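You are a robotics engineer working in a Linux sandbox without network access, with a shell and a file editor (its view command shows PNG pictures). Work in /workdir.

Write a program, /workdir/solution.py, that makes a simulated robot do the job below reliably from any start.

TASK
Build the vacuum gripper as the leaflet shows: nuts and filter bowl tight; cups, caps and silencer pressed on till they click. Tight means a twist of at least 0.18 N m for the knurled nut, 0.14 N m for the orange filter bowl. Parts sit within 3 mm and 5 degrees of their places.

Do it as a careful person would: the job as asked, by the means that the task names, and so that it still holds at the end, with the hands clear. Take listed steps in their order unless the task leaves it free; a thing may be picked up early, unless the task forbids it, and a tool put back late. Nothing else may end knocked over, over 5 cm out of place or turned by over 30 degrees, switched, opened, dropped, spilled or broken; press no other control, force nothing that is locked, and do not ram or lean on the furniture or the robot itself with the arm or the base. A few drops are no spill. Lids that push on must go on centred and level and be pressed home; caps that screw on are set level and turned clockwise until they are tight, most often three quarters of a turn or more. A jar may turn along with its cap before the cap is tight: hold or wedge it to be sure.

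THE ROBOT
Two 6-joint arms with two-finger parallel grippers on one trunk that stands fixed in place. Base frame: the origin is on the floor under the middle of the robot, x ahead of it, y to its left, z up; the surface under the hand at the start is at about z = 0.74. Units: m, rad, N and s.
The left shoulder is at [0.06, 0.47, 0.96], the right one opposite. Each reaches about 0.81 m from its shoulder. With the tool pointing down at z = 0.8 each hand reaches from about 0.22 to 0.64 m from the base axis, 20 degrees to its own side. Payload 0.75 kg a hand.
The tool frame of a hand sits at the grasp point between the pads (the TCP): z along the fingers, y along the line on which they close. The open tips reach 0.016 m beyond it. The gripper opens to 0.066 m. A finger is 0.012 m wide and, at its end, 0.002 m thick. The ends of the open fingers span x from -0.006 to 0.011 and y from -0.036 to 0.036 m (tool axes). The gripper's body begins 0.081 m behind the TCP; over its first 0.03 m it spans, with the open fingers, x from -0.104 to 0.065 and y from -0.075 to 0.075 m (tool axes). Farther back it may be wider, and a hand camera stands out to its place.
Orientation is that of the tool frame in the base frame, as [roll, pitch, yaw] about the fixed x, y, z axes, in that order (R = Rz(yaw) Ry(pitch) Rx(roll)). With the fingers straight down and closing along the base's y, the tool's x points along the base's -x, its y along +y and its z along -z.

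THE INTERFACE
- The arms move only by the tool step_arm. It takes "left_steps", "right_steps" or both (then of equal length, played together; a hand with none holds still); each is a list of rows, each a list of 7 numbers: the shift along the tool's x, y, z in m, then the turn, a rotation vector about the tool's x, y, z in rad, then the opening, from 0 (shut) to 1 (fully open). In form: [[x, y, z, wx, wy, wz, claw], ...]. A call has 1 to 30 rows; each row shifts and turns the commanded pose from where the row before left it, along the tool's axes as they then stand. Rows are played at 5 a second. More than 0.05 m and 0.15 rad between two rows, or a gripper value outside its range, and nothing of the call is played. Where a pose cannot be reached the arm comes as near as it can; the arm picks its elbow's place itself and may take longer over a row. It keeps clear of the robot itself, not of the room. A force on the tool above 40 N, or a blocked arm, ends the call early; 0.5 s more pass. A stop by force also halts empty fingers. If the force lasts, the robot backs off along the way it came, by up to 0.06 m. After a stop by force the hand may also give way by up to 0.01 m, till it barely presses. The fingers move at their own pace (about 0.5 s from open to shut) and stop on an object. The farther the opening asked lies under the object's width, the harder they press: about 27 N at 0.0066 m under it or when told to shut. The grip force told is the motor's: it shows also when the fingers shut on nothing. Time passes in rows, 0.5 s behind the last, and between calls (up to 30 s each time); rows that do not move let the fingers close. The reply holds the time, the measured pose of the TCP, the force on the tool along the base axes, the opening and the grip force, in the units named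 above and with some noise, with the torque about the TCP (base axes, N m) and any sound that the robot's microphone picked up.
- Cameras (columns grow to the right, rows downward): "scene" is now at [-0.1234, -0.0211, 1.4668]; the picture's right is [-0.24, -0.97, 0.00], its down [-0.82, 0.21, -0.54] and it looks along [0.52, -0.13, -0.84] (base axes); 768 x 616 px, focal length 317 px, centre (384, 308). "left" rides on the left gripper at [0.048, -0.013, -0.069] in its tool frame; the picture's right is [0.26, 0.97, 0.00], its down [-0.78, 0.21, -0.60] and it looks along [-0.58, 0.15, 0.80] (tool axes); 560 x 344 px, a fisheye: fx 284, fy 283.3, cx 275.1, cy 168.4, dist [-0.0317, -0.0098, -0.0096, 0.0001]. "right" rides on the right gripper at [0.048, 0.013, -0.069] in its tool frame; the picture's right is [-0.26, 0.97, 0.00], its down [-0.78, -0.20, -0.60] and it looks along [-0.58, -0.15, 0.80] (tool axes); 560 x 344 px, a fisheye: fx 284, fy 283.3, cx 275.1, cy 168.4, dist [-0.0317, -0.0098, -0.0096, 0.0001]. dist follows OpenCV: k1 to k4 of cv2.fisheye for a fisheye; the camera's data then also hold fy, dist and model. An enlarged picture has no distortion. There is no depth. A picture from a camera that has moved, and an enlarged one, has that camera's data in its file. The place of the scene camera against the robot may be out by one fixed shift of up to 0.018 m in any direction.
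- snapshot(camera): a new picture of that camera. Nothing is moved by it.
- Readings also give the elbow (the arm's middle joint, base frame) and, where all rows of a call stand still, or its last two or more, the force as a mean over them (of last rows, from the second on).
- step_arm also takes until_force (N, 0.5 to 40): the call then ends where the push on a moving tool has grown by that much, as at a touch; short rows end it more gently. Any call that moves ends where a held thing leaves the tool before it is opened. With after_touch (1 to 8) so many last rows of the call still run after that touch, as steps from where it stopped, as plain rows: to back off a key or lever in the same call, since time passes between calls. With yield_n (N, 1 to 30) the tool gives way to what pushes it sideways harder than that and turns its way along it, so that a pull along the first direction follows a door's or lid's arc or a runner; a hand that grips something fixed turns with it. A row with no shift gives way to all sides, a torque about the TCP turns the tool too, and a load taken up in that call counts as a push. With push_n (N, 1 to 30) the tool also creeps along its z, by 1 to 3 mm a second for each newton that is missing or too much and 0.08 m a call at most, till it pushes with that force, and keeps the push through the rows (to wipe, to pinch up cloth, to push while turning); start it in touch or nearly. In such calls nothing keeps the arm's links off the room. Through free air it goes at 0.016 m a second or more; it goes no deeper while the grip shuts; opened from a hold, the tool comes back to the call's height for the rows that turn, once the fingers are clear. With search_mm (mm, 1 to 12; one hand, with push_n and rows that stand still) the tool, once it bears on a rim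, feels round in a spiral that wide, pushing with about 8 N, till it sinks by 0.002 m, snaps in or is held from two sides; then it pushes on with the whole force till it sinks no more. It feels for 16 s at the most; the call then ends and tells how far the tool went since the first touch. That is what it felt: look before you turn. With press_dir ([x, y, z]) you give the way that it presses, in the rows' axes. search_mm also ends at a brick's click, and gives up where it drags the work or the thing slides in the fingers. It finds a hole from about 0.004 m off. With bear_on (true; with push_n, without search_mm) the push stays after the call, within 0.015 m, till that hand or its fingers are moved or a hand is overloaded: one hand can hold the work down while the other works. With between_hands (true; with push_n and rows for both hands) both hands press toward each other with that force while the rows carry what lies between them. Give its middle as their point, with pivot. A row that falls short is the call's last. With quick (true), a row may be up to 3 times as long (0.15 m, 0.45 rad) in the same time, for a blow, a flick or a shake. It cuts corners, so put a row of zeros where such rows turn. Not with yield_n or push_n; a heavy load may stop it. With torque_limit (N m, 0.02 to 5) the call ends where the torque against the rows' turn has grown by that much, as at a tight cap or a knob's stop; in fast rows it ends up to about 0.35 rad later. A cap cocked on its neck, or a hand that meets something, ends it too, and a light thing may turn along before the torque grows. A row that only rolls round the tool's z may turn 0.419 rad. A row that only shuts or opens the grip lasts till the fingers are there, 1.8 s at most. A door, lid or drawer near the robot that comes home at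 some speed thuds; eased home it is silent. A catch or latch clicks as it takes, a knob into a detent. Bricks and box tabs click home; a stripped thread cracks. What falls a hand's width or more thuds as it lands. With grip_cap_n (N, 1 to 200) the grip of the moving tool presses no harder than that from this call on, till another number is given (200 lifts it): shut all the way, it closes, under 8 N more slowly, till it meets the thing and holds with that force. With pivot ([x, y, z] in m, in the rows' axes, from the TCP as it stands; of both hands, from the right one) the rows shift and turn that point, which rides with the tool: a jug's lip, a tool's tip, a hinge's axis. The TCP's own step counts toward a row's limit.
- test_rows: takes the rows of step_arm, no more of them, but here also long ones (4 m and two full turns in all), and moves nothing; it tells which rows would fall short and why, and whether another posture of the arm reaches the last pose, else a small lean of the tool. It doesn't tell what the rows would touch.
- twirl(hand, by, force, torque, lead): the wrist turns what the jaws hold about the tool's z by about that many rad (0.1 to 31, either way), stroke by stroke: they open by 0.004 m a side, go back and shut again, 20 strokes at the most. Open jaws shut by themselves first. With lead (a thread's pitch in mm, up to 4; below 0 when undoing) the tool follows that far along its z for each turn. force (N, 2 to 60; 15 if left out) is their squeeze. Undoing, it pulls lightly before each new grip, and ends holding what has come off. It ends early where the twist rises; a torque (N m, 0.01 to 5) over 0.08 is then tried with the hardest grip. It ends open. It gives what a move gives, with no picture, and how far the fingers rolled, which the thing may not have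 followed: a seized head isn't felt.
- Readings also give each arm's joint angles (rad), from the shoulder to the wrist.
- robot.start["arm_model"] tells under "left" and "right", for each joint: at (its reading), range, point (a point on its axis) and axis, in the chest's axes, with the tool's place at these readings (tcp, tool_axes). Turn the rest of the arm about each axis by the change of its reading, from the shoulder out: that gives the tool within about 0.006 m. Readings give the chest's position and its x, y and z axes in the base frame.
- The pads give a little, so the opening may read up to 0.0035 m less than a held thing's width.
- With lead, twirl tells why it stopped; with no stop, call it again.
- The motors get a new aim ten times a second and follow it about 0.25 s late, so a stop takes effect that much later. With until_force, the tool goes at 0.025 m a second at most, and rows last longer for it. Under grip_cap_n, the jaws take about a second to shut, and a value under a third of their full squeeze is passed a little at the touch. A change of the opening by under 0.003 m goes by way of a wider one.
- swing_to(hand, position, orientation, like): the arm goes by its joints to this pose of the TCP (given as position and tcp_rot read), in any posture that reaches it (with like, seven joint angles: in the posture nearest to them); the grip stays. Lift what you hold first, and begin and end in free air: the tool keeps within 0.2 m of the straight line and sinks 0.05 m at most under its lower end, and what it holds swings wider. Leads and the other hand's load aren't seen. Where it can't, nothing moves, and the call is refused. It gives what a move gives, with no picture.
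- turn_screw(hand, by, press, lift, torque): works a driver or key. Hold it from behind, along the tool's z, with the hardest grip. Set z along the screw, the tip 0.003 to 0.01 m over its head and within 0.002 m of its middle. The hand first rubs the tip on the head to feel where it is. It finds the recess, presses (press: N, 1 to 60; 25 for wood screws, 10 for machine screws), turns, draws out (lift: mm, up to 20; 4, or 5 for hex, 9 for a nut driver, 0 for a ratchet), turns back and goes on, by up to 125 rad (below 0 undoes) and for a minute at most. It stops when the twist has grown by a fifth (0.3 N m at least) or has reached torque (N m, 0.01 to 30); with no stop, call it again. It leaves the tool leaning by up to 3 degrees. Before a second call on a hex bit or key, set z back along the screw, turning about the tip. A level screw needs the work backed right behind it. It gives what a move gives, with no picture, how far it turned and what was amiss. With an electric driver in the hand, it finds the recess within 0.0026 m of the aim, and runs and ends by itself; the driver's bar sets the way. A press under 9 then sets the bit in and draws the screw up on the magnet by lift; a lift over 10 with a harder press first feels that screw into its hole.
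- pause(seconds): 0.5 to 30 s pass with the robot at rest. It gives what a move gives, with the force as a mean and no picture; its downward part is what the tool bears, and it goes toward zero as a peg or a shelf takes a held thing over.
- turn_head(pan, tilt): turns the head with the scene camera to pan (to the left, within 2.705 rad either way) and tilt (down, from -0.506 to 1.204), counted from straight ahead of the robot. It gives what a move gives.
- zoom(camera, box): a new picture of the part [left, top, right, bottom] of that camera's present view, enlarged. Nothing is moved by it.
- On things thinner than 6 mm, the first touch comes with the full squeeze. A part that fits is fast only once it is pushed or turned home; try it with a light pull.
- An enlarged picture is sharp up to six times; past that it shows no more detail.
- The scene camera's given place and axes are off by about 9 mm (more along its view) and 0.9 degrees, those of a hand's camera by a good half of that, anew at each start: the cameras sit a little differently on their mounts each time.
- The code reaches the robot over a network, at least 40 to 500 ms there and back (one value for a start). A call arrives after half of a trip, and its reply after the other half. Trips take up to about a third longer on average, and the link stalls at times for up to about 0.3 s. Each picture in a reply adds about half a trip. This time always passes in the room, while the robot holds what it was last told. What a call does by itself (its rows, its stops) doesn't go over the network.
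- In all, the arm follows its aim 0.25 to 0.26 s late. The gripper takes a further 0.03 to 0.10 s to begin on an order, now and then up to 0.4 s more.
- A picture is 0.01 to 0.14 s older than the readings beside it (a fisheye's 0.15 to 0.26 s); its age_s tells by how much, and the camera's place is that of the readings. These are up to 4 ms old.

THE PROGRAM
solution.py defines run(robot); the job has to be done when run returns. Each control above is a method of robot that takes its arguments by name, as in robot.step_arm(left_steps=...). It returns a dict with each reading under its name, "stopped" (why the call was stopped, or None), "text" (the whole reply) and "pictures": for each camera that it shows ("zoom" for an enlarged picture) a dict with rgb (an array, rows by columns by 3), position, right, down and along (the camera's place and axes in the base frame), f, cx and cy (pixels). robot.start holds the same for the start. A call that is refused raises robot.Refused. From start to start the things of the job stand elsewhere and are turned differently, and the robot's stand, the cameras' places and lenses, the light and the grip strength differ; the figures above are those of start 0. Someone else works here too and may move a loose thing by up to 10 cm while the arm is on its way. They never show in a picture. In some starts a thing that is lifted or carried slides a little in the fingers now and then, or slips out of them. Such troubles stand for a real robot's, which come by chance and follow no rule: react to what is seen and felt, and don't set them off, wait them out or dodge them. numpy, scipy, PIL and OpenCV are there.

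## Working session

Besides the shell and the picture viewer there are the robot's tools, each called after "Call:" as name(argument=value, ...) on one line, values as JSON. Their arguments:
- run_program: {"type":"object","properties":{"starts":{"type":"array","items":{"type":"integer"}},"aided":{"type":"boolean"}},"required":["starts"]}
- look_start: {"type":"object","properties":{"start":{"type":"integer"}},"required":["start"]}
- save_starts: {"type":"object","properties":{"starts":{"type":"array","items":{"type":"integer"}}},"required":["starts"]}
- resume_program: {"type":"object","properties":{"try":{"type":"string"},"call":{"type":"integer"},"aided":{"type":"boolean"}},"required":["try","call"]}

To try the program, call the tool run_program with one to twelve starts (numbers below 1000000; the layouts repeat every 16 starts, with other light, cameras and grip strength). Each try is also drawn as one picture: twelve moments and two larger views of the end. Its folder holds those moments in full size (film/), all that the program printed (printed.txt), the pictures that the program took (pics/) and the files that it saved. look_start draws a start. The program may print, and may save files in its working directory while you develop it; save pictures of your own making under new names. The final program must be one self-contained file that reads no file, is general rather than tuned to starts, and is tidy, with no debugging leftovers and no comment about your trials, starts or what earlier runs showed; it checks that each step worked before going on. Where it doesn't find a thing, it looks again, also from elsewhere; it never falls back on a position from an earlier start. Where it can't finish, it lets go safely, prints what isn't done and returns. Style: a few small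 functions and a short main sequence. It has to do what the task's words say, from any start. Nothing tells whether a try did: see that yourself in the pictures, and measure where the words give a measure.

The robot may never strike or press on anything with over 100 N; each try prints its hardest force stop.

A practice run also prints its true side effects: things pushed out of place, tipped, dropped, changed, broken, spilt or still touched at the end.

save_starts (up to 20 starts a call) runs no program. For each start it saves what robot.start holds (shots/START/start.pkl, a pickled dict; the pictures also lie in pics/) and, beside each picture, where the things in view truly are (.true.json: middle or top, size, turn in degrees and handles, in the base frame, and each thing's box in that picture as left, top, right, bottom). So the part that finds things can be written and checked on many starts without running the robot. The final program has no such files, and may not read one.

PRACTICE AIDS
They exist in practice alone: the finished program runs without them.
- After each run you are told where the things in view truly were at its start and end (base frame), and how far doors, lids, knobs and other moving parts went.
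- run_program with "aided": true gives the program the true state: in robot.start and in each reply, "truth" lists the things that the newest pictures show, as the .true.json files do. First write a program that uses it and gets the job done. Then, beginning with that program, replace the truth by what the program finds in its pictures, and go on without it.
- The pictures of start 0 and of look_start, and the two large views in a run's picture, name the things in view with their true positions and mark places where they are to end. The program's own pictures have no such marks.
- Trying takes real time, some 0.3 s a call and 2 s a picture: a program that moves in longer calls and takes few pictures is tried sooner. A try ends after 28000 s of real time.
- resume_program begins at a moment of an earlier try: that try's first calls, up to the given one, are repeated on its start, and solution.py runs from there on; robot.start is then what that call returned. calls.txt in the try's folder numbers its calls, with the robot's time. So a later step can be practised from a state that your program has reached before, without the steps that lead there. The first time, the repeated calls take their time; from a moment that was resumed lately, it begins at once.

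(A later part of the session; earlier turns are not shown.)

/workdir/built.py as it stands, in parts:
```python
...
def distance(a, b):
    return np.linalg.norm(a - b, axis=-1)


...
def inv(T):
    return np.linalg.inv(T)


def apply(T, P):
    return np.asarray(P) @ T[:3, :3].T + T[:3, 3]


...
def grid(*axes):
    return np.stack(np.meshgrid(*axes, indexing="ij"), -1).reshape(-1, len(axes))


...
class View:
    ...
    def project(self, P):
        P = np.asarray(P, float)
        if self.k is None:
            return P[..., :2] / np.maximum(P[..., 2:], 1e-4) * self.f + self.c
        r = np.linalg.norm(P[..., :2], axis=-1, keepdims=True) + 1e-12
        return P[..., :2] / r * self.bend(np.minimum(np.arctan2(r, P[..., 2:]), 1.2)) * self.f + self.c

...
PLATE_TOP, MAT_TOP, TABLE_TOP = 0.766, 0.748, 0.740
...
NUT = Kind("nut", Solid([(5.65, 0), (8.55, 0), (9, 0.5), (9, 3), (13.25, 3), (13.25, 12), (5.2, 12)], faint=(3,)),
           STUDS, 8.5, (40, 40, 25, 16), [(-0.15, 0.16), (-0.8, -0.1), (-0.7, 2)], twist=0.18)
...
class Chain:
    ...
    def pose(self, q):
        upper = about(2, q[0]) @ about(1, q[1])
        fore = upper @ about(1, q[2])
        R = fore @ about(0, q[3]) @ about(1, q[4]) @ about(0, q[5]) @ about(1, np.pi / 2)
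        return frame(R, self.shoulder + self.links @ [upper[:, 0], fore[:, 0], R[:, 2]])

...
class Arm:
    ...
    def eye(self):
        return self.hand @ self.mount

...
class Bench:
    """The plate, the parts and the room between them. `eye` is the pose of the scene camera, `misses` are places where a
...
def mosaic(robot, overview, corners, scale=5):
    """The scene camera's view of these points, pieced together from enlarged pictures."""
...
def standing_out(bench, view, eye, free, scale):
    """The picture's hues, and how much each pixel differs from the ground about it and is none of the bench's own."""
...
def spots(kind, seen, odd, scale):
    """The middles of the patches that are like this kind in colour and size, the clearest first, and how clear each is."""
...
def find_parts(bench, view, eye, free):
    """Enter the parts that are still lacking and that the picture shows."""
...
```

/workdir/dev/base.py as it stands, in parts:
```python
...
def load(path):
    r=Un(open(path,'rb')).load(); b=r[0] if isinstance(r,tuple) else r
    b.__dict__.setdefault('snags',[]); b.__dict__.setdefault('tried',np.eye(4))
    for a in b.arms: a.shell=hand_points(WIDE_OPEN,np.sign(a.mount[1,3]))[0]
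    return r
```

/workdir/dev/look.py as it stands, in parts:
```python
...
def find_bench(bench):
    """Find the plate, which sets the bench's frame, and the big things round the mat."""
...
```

View /tmp/ends039.png

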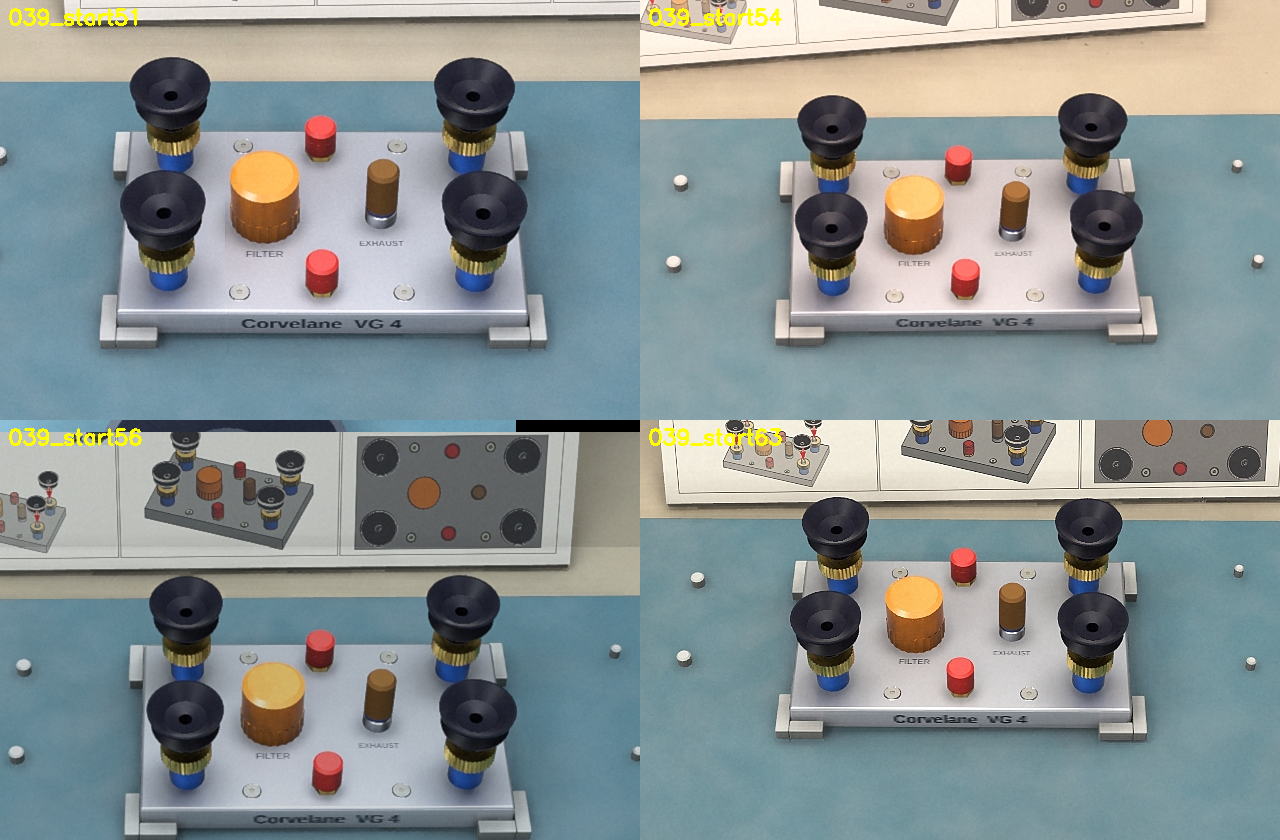

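Call:
run_program(starts=[57,59,61,62])

```text
start 57: the program ran to its end; ended at 2123 s after 1340 calls; force stops 0; side effects: none; picture: runs/040_start57/film.png
truly, at the start (base frame, m): blue spacer middle [0.301, -0.146, 0.756], turned 127.0 degrees; blue spacer middle [0.486, 0.178, 0.756], turned -144.0 degrees; blue spacer middle [0.617, 0.108, 0.749], turned 87.0 degrees; blue spacer middle [0.404, 0.04, 0.756], turned 51.0 degrees; filter cartridge middle [0.341, -0.155, 0.761], turned -131.0 degrees; knurled nut middle [0.42, 0.198, 0.754], turned -120.0 degrees; suction cup middle [0.584, -0.385, 0.761], turned 159.0 degrees; knurled nut middle [0.536, -0.02, 0.754], turned -121.0 degrees; suction cup middle [0.365, -0.265, 0.761], turned -19.0 degrees; knurled nut middle [0.317, -0.074, 0.754], turned 122.0 degrees; suction cup middle [0.387, -0.093, 0.761], turned -165.0 degrees; knurled nut middle [0.54, 0.202, 0.754], turned -91.0 degrees; suction cup middle [0.339, -0.455, 0.761], turned -53.0 degrees; red blanking cap middle [0.477, -0.046, 0.756], turned -145.0 degrees; red blanking cap middle [0.478, -0.298, 0.756], turned -86.0 degrees; orange filter bowl middle [0.352, 0.154, 0.764], turned 158.0 degrees
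truly, at the end (base frame, m): blue spacer middle [0.523, -0.244, 0.774], turned 37.0 degrees; blue spacer middle [0.447, -0.244, 0.774], turned 67.0 degrees; knurled nut middle [0.447, -0.095, 0.788], turned 95.0 degrees; suction cup middle [0.523, -0.095, 0.809], turned -110.0 degrees; knurled nut middle [0.523, -0.095, 0.788], turned -116.0 degrees; suction cup middle [0.523, -0.245, 0.809], turned -50.0 degrees; knurled nut middle [0.523, -0.245, 0.788], turned -122.0 degrees; suction cup middle [0.447, -0.095, 0.809], turned 174.0 degrees; knurled nut middle [0.447, -0.245, 0.788], turned 174.0 degrees; suction cup middle [0.447, -0.245, 0.809], turned -97.0 degrees; red blanking cap middle [0.441, -0.17, 0.778], turned 15.0 degrees; red blanking cap middle [0.529, -0.17, 0.778], turned -88.0 degrees; orange filter bowl middle [0.485, -0.142, 0.783], turned -129.0 degrees; bronze silencer middle [0.485, -0.2, 0.785], turned -25.0 degrees; address label middle [0.564, -0.67, 0.815], turned -90.0 degrees; brown mailer left inner wall middle [0.435, -0.806, 0.741], turned to 0.0 degrees (shut 90.0, open 0.0)
truly, parts that move: brown mailer left inner wall turns from 90 (shut) to 0 (open) degrees: 0 at the start, 0 to 0 on the way, 0 at the end
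The vacuum gripper is built.

start 59: the program ran to its end; ended at 2342 s after 1205 calls; force stops 0; side effects: none; picture: runs/040_start59/film.png
truly, at the start (base frame, m): blue spacer middle [0.306, 0.148, 0.756], turned -14.0 degrees; blue spacer middle [0.381, -0.172, 0.756], turned 38.0 degrees; blue spacer middle [0.407, 0.109, 0.756], turned -144.0 degrees; blue spacer middle [0.381, 0.276, 0.756], turned 155.0 degrees; filter cartridge middle [0.479, 0.227, 0.761], turned 167.0 degrees; knurled nut middle [0.296, -0.209, 0.754], turned -91.0 degrees; suction cup middle [0.588, -0.361, 0.761], turned -151.0 degrees; knurled nut middle [0.311, -0.016, 0.754], turned 120.0 degrees; suction cup middle [0.59, -0.216, 0.761], turned -47.0 degrees; knurled nut middle [0.53, 0.226, 0.754], turned 153.0 degrees; suction cup middle [0.329, -0.413, 0.761], turned 90.0 degrees; knurled nut middle [0.584, -0.006, 0.754], turned 94.0 degrees; suction cup middle [0.452, -0.348, 0.761], turned 37.0 degrees; red blanking cap middle [0.313, -0.12, 0.756], turned 173.0 degrees; red blanking cap middle [0.352, -0.025, 0.756], turned -9.0 degrees; orange filter bowl middle [0.452, 0.161, 0.764], turned 149.0 degrees
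truly, at the end (base frame, m): blue spacer middle [0.447, -0.194, 0.774], turned 24.0 degrees; blue spacer middle [0.523, -0.194, 0.774], turned -53.0 degrees; blue spacer middle [0.523, -0.044, 0.774], turned -47.0 degrees; blue spacer middle [0.447, -0.044, 0.774], turned -29.0 degrees; knurled nut middle [0.297, -0.208, 0.754], turned -91.0 degrees; suction cup middle [0.589, -0.36, 0.761], turned -151.0 degrees; knurled nut middle [0.523, -0.194, 0.788], turned 163.0 degrees; suction cup middle [0.591, -0.215, 0.761], turned -47.0 degrees; knurled nut middle [0.523, -0.044, 0.788], turned -152.0 degrees; suction cup middle [0.33, -0.412, 0.761], turned 90.0 degrees; knurled nut middle [0.447, -0.044, 0.788], turned 37.0 degrees; suction cup middle [0.453, -0.347, 0.761], turned 37.0 degrees; red blanking cap middle [0.314, -0.119, 0.756], turned 173.0 degrees; red blanking cap middle [0.353, -0.024, 0.756], turned -9.0 degrees; orange filter bowl middle [0.485, -0.091, 0.783], turned -122.0 degrees; bronze silencer middle [0.518, -0.367, 0.766], turned 163.0 degrees
Looking again, because no nut is to be seen.
Looking again, because no nut is to be seen.
Looking again, because no nut is to be seen.
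Looking again, because no nut is to be seen.
Looking again, because no nut is to be seen.
Looking again, because no nut is to be seen.
Looking again, because no nut is to be seen.
Looking again, because no nut is to be seen.
Not done: nut not fitted, cap not fitted, cap not fitted, silencer not fitted, cup not fitted, cup not fitted, cup not fitted, cup not fitted.

start 61: the program ran to its end; ended at 2524 s after 1314 calls; force stops 0; side effects: none; picture: runs/040_start61/film.png
truly, at the start (base frame, m): blue spacer middle [0.479, 0.291, 0.756], turned -48.0 degrees; blue spacer middle [0.398, 0.085, 0.756], turned -51.0 degrees; blue spacer middle [0.58, 0.157, 0.756], turned 32.0 degrees; blue spacer middle [0.368, -0.027, 0.756], turned 173.0 degrees; filter cartridge middle [0.29, 0.142, 0.761], turned 7.0 degrees; knurled nut middle [0.334, 0.318, 0.754], turned 40.0 degrees; suction cup middle [0.353, -0.1, 0.761], turned 78.0 degrees; knurled nut middle [0.532, 0.326, 0.754], turned 113.0 degrees; suction cup middle [0.595, -0.244, 0.761], turned 74.0 degrees; knurled nut middle [0.456, 0.204, 0.754], turned -53.0 degrees; suction cup middle [0.525, -0.247, 0.761], turned 85.0 degrees; knurled nut middle [0.397, 0.28, 0.754], turned -30.0 degrees; suction cup middle [0.341, -0.296, 0.761], turned -95.0 degrees; red blanking cap middle [0.685, -0.283, 0.748], turned -76.0 degrees; red blanking cap middle [0.588, -0.347, 0.756], turned 45.0 degrees; orange filter bowl middle [0.555, 0.265, 0.764], turned -179.0 degrees
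truly, at the end (base frame, m): blue spacer middle [0.448, -0.094, 0.774], turned -141.0 degrees; blue spacer middle [0.524, -0.094, 0.774], turned 16.0 degrees; knurled nut middle [0.448, -0.094, 0.788], turned 125.0 degrees; suction cup middle [0.525, 0.056, 0.809], turned 101.0 degrees; knurled nut middle [0.525, 0.056, 0.788], turned -102.0 degrees; suction cup middle [0.524, -0.094, 0.809], turned 110.0 degrees; knurled nut middle [0.524, -0.094, 0.788], turned -61.0 degrees; suction cup middle [0.448, -0.094, 0.809], turned 163.0 degrees; knurled nut middle [0.449, 0.056, 0.788], turned 124.0 degrees; suction cup middle [0.449, 0.056, 0.809], turned 39.0 degrees; red blanking cap middle [0.443, -0.019, 0.778], turned 20.0 degrees; red blanking cap middle [0.531, -0.019, 0.778], turned -176.0 degrees; orange filter bowl middle [0.487, 0.009, 0.783], turned -144.0 degrees; bronze silencer middle [0.486, -0.049, 0.785], turned 4.0 degrees; brown mailer left inner wall middle [0.435, -0.656, 0.741], turned to 0.0 degrees (shut 90.0, open 0.0); brown mailer left front ear middle [0.343, -0.733, 0.741], turned to -0.0 degrees (shut 90.0, open 0.0)
truly, parts that move: brown mailer left inner wall turns from 90 (shut) to 0 (open) degrees: 0 at the start, 0 to 0 on the way, 0 at the end; brown mailer left front ear turns from 90 (shut) to 0 (open) degrees: -0 at the start, -0 to -0 on the way, -0 at the end
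Looking again, because stopped in row 11 (left hand): the held thing left the tool; the commanded pose is now the measured one.
The vacuum gripper is built.

start 62: the program ran to its end; ended at 2296 s after 1311 calls; force stops 0; side effects: none; picture: runs/040_start62/film.png
truly, at the start (base frame, m): blue spacer middle [0.289, 0.248, 0.756], turned 10.0 degrees; blue spacer middle [0.355, 0.29, 0.756], turned 26.0 degrees; blue spacer middle [0.383, 0.227, 0.756], turned -75.0 degrees; blue spacer middle [0.575, -0.004, 0.756], turned 20.0 degrees; filter cartridge middle [0.478, 0.314, 0.761], turned 103.0 degrees; knurled nut middle [0.427, 0.22, 0.754], turned -23.0 degrees; suction cup middle [0.594, 0.07, 0.761], turned 151.0 degrees; knurled nut middle [0.425, 0.295, 0.754], turned 20.0 degrees; suction cup middle [0.536, -0.207, 0.761], turned -165.0 degrees; knurled nut middle [0.318, 0.024, 0.754], turned -1.0 degrees; suction cup middle [0.391, -0.407, 0.761], turned -117.0 degrees; knurled nut middle [0.365, 0.053, 0.754], turned -147.0 degrees; suction cup middle [0.381, -0.147, 0.761], turned -8.0 degrees; red blanking cap middle [0.453, -0.312, 0.756], turned -171.0 degrees; red blanking cap middle [0.459, -0.343, 0.756], turned 101.0 degrees; orange filter bowl middle [0.545, 0.313, 0.764], turned -143.0 degrees
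truly, at the end (base frame, m): blue spacer middle [0.448, -0.144, 0.774], turned 81.0 degrees; blue spacer middle [0.524, 0.006, 0.774], turned 158.0 degrees; blue spacer middle [0.448, 0.006, 0.774], turned 28.0 degrees; blue spacer middle [0.524, -0.144, 0.774], turned -168.0 degrees; knurled nut middle [0.524, 0.006, 0.788], turned 28.0 degrees; suction cup middle [0.448, 0.006, 0.809], turned 111.0 degrees; knurled nut middle [0.448, 0.006, 0.788], turned -123.0 degrees; suction cup middle [0.448, -0.144, 0.809], turned 1.0 degrees; knurled nut middle [0.524, -0.144, 0.788], turned 121.0 degrees; suction cup middle [0.524, 0.006, 0.809], turned 18.0 degrees; knurled nut middle [0.448, -0.144, 0.788], turned -119.0 degrees; suction cup middle [0.524, -0.144, 0.809], turned 108.0 degrees; red blanking cap middle [0.442, -0.069, 0.778], turned -50.0 degrees; red blanking cap middle [0.53, -0.069, 0.778], turned -134.0 degrees; orange filter bowl middle [0.486, -0.041, 0.783], turned -51.0 degrees; bronze silencer middle [0.486, -0.099, 0.785], turned -16.0 degrees
The vacuum gripper is built.
```

```bash
cd /workdir; python3 dev/ends.py /tmp/ends040.png runs/040_start57 runs/040_start61 runs/040_start62; python3 - <<'E'
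import glob,os,json,cv2,numpy as np
run='/workdir/runs/040_start59'
fs=sorted(glob.glob(run+'/pics/*.png'),key=lambda f:int(os.path.basename(f).split('_')[0]))
print([os.path.basename(f)[:-4] for f in fs[:45]]); print([os.path.basename(f)[:-4] for f in fs[-34:]])
z=[f for f in fs if 'zoom' in f][-8:]
W=np.zeros((4000,6000,3),np.uint8)
for f in z:
    j=json.load(open(f[:-4]+'.json')); im=cv2.imread(f); x=int(round(3000-j['cx'])); y=int(round(2000-j['cy'])); W[y:y+im.shape[0],x:x+im.shape[1]]=im
v,u=np.nonzero(W.any(2)); cv2.imwrite('/tmp/m59.png',W[v.min():v.max(),u.min():u.max()])
E
```

```text
['000_scene', '000_left', '000_right', '004_zoom', '009_zoom', '011_scene', '012_zoom', '016_right', '020_right', '024_right', '028_right', '033_right', '037_right', '044_left', '048_left', '052_left', '056_left', '061_left', '065_left', '071_zoom', '072_zoom', '073_zoom', '074_zoom', '075_zoom', '076_zoom', '077_zoom', '078_zoom', '082_right', '088_left', '094_right', '098_right', '102_right', '108_left', '114_right', '120_zoom', '131_left', '136_left', '149_left', '151_zoom', '155_zoom', '165_left', '168_left', '189_left', '191_zoom', '198_right']
['1168_right', '1171_right', '1176_left', '1181_right', '1186_zoom', '1187_zoom', '1188_zoom', '1189_zoom', '1190_zoom', '1191_zoom', '1192_zoom', '1193_zoom', '1196_right', '1202_left', '1207_right', '1210_right', '1213_right', '1218_left', '1223_right', '1228_zoom', '1229_zoom', '1230_zoom', '1231_zoom', '1232_zoom', '1233_zoom', '1234_zoom', '1235_zoom', '1238_right', '1244_left', '1249_right', '1252_right', '1255_right', '1260_left', '1265_right']
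```

View /tmp/m59.png

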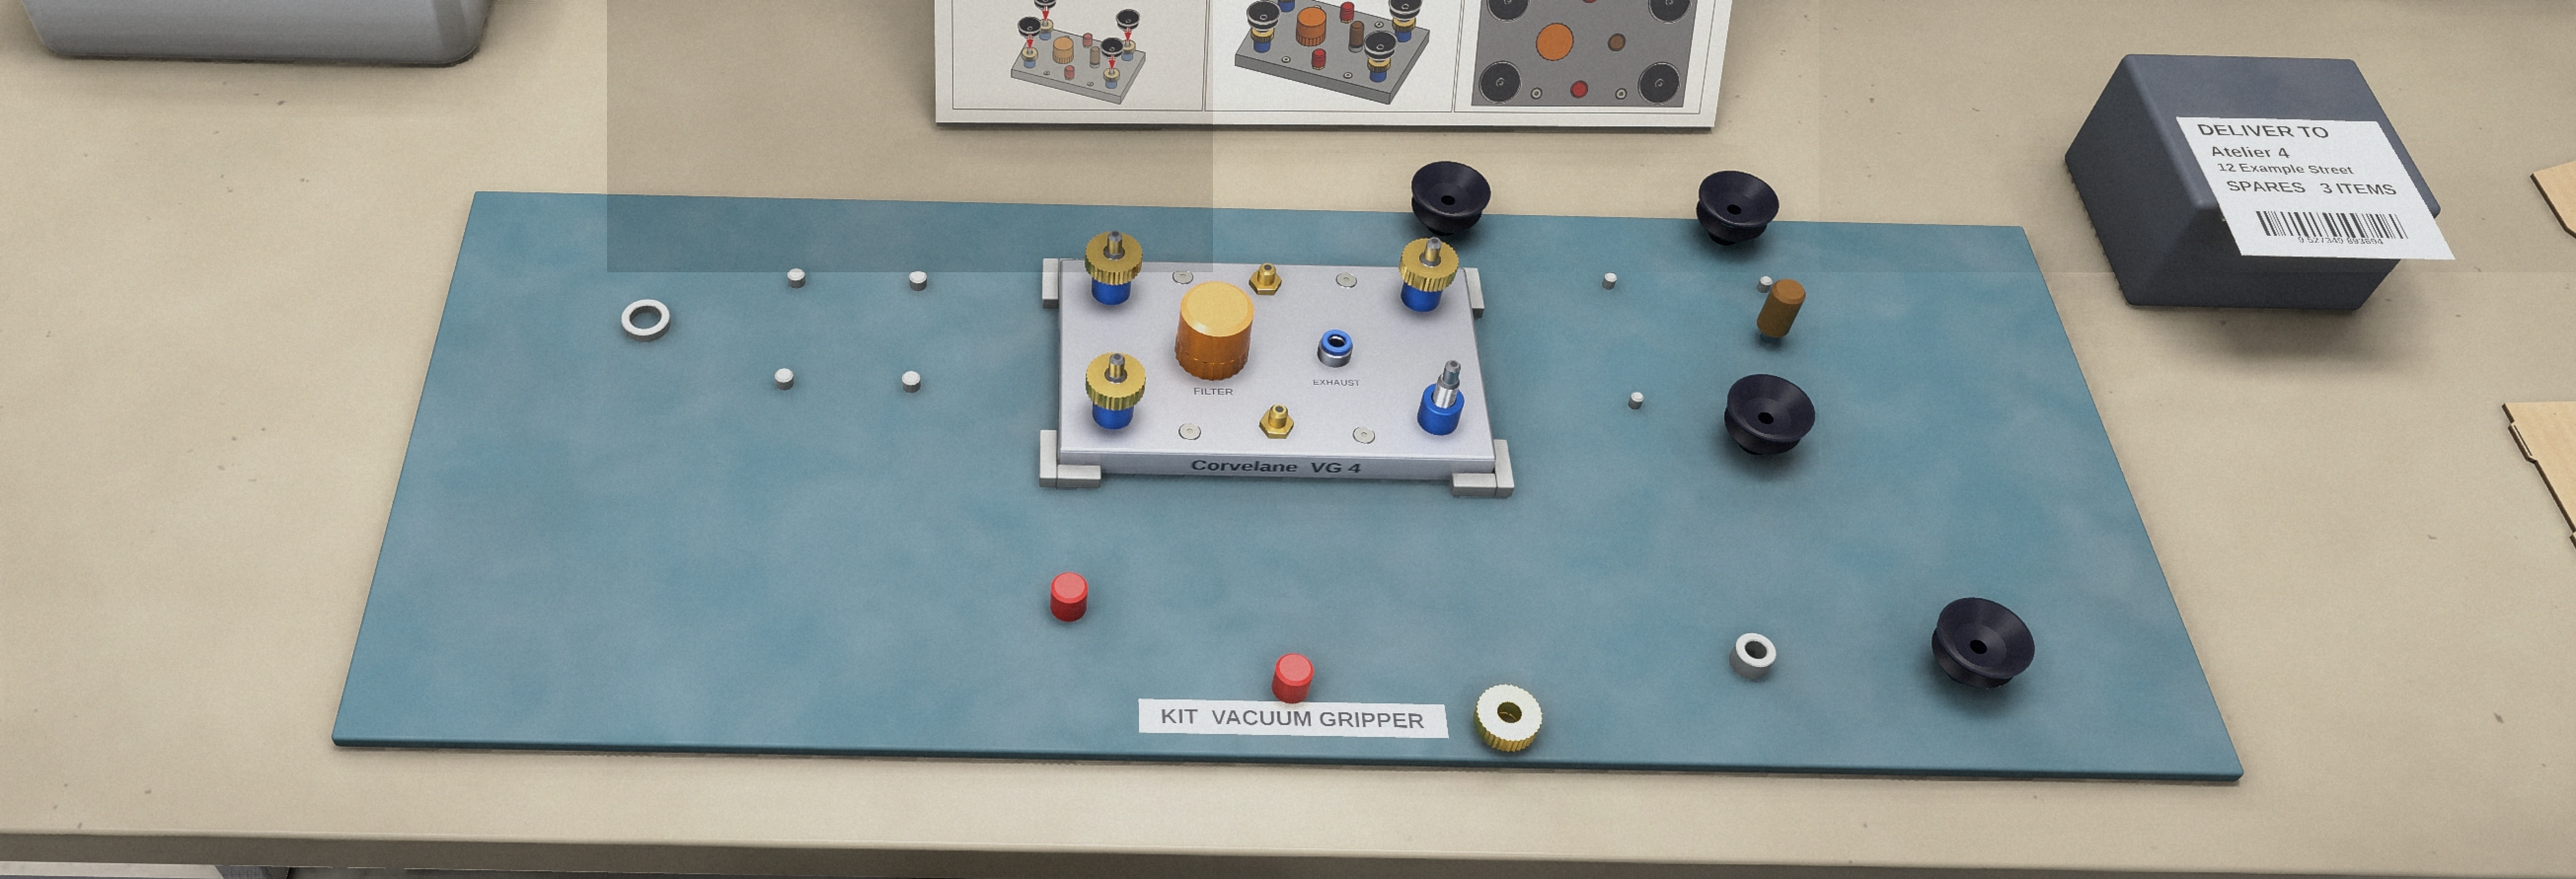

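View /tmp/ends040.png

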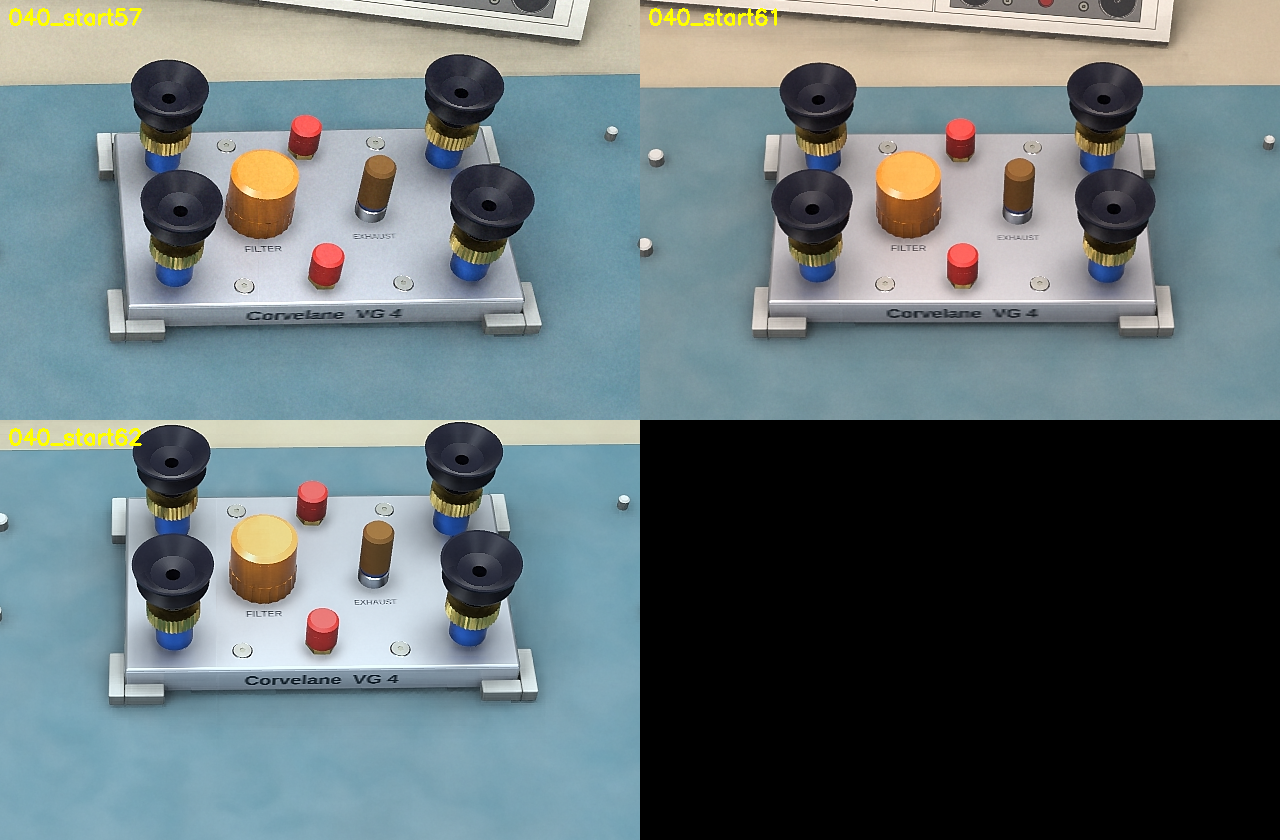

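```bash
cd /workdir; cat dev/tsurvey.py | head -40; cat > dev/treplay.py <<'E'
"""Offline: the first survey of a try, from its saved pictures."""
import sys,os,glob,json,time,pickle
sys.path.insert(0,'/workdir/dev'); os.makedirs('/tmp/t_start0',exist_ok=True); os.chdir('/tmp/t_start0')
import look
from job import *
np.set_printoptions(precision=2,suppress=True,linewidth=220,legacy='1.25')
def pic(f):
    p=json.load(open(f[:-4]+'.json')); p['rgb']=cv2.imread(f)[...,::-1]; return p
class Replay:
    def __init__(s,run):
        fs=sorted(glob.glob(run+'/pics/*.png'),key=lambda f:int(os.path.basename(f).split('_')[0]))
        i=[k for k,f in enumerate(fs) if 'scene' in f][1]; s.scene=fs[i]; s.zooms=[f for f in fs[i:] if 'zoom' in f]
    def turn_head(s,**k): pass
    def snapshot(s,**k): return {'pictures':{'scene':pic(s.scene)}}
    def zoom(s,**k): return {'pictures':{'zoom':pic(s.zooms.pop(0))}}
def first(run):
    b=Bench.__new__(Bench); b.robot=Replay(run); b.loose,b.fitted,b.misses,b.snags=[],[],[],[]
    find_bench(b)
    v=mosaic(b.robot,b.overview,apply(inv(b.eye)@b.plate,grid([-0.52,0.52],[-0.25,0.26],[-0.02])))
    return b,v
if __name__=='__main__':
    for run in sys.argv[1:]:
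        run='/workdir/runs/'+run
        b,v=first(run); t=time.time(); find_parts(b,v,b.eye,ahead)
        took={id(p) for p in b.loose}
        low=sorted([(round(float(m),2),p.kind.name.split()[-1],p.dbg,(apply(inv(b.plate),p.middle)*1000).round().tolist(),round(float(p.pose[2,2]),1)) for m,p in b.dbg if id(p) in took])[:2]
        nxt=sorted([(round(float(m),2),p.kind.name.split()[-1]) for m,p in b.dbg if id(p) not in took and all(distance(p.middle,q.middle)>0.015 for q in b.loose)])[-2:]
        print(os.path.basename(run),len(b.loose),f'{time.time()-t:.0f}s',low,'| next',nxt,flush=True)
E
cat > /tmp/t59.py <<'E'
import sys; sys.path.insert(0,'/workdir/dev')
from treplay import *
b,v=first('/workdir/runs/040_start59')
find_parts(b,v,b.eye,ahead); print(len(b.loose))
for m,p in b.dbg:
    if p.kind is NUT: print(round(m,2),p.dbg,(apply(inv(b.plate),p.middle)*1000).round(),p.pose[2,2].round(2))
scale = v.f[0] * -b.eye[2, 2] / (b.eye[2, 3] - MAT_TOP)
seen,odd=standing_out(b,v,b.eye,ahead,scale)
p=apply(b.plate,[0.089,-0.189,-0.008]); uv=v.project(apply(inv(b.eye),p)).astype(int); print(uv,scale)
for d in ((0,0),(20,0),(-22,0),(0,-22),(0,22),(0,30),(10,0)): print(d,seen[uv[1]+d[1],uv[0]+d[0]],odd[uv[1]+d[1],uv[0]+d[0]],v.rgb[uv[1]+d[1],uv[0]+d[0]])
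print([(round(float(c),2),u.tolist()) for c,u in spots(NUT,seen,odd,scale)])
print(np.percentile(v.rgb,[99,99.9,100],axis=(0,1)))
cv2.imwrite('/tmp/odd59.png',np.uint8(odd*255))
E
python3 /tmp/t59.py
```

```text
import sys,time; sys.path.insert(0,'/workdir/dev')
from du import *
from survey import *
import survey
NAMES={k.name.split()[-1]:k for k in KINDS}
TP=pickle.load(open('/workdir/dev/trueplates.pkl','rb'))
class Fake:
    def __init__(r,s): r.start=pickle.load(open(f'/workdir/shots/{s}/start.pkl','rb'))
def load(s):
    D=pickle.load(open(glob.glob(f'/workdir/runs/02[01]_start{s+16}/D.pkl')[0],'rb')); b=Bench(Fake(s)); b.plate,b.eye,b.overview=D['plate'],D['eye'],D['scene']
    for k in ('view','scene'): D[k].rgb=np.float32(D[k].rgb)
    b.clearance=map_clutter(b); b.W=b.plate@inv(TP[s]); return b,D
def report(b,view,truth,W,name):
    for merit,p in sorted(b.dbg,key=lambda m:(KINDS.index(m[1].kind),-m[0])):
        c=[t for t in truth if t['name'].split()[-1]==p.kind.name.split()[-1]]; txt='?'; e=np.zeros(3); t={'tilt':0}
        if c:
            t=min(c,key=lambda t:np.linalg.norm(apply(W,t['centre'])-p.middle)); e=(p.middle-apply(W,t['centre']))*1000
            txt=f"err {e.round(0)} tilt {t['tilt']}" if np.linalg.norm(e)<20 else 'none'
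        ok=p in b.loose; tilt=np.degrees(np.arccos(np.clip(p.pose[2,2],-1,1)))
        good=ok and txt!='none' and abs(tilt-t['tilt'])<6 and np.linalg.norm(e)<3
        if not good and (ok or merit>0.7 or txt.startswith('err')) or good and merit<0.95: print('   ','TAKEN' if ok else 'left ',p.kind.name,getattr(p,'dbg',None),'tilt',round(tilt),txt,(inv(b.plate)@p.pose)[:2,3].round(2))
    for t in truth:
        if not any(np.linalg.norm(apply(W,t['centre'])-p.middle)<0.02 for p in b.loose): print('    MISSING',t['name'],t['tilt'],apply(inv(b.plate)@W,t['centre']).round(3),b.off_clutter(apply(W,t['centre'])))
    print(name,len(b.loose),'min merit',{k.name[-4:]:round(float(min([m for m,p in b.dbg if p in b.loose and p.kind is k],default=0)),2) for k in KINDS},flush=True)
    im=view.rgb
    for p in b.loose:
        T=inv(b.eye)@p.pose; im=dots(im,view.project(apply(T,p.kind.solid.edges(inv(T)[:3,3],0.001)[0])))
    G=grid(*MAP,[TABLE_TOP]); G=G[(b.off_clutter(G)>0)&(b.off_clutter(G)<0.005)]
    return dots(im,view.project(apply(inv(b.eye),G)),(255,255,0),1,2)
if __name__=='__main__':
  ims=[]
  for s in map(int,sys.argv[1:]):
    b,D=load(s); t0=time.time(); find_parts(b,D['view'],b.eye,ahead)
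    ims.append(report(b,D['view'],D['truth'],b.W,f'{s} {time.time()-t0:.0f}s'))
  save('/tmp/a.png',montage(ims,1 if len(ims)<4 else 2,420))
15
0.69 (0.48, 0.22) [-284.  -13.  -12.] 1.0
1.34 (0.42, 0.92) [-346.   45.  -12.] 1.0
1.28 (0.34, 0.93) [-114.   99.  -12.] 1.0
-0.14 (0.31, 0.39) [700. 147. -14.] 0.67
0.28 (0.26, 0.5) [612. -56. -14.] 0.68
0.5 (0.21, 0.29) [-104. -183.  -12.] 1.0
0.53 (0.2, 0.41) [  90. -199.   -4.] 0.13
0.55 (0.18, 0.47) [ 68. 118. -14.] 0.71
0.43 (0.17, 0.38) [135. 118. -14.] 0.71
[1527  724] 2188.404820521183
(0, 0) [ 0.07 -0.5  -0.49] 1.0 [93.55 79.64 39.14]
(20, 0) [-0.05  0.05  0.43] 1.0 [225.08 225.93 223.17]
(-22, 0) [-0.05  0.06  0.43] 1.0 [220.85 223.93 219.95]
(0, -22) [-0.05  0.04  0.42] 1.0 [222.39 224.93 216.63]
(0, 22) [-0.04  0.07  0.42] 1.0 [223.86 224.4  222.11]
(0, 30) [ 0.16 -0.67 -0.16] 1.0 [147.94 117.21  51.18]
(10, 0) [ 0.11 -0.82 -0.88] 1.0 [67.1  56.26 19.32]
[(0.48, [668.5, 380.5]), (0.42, [564.5, 282.5]), (0.34, [1042.5, 210.5]), (0.31, [2610.5, 200.5]), (0.26, [2610.5, 510.5]), (0.22, [2344.5, 338.5]), (0.21, [1056.5, 712.5]), (0.21, [1074.5, 48.5]), (0.2, [1518.5, 750.5]), (0.2, [504.5, 0.5]), (0.18, [1408.5, 194.5]), (0.17, [1532.5, 190.5]), (0.16, [2610.5, 426.5]), (0.16, [1698.5, 202.5]), (0.15, [928.5, 44.5]), (0.14, [2268.5, 350.5]), (0.14, [2092.5, 208.5]), (0.13, [376.5, 68.5]), (0.13, [314.5, 66.5]), (0.12, [1276.5, 32.5]), (0.12, [2128.5, 360.5]), (0.11, [28.5, 36.5]), (0.11, [32.5, 848.5]), (0.11, [138.5, 62.5]), (0.11, [1820.5, 212.5]), (0.11, [90.5, 850.5]), (0.11, [134.5, 850.5]), (0.1, [188.5, 850.5])]
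[[235.04 235.5  232.12]
 [243.66 239.74 239.89]
 [266.29 268.86 275.5 ]]
```

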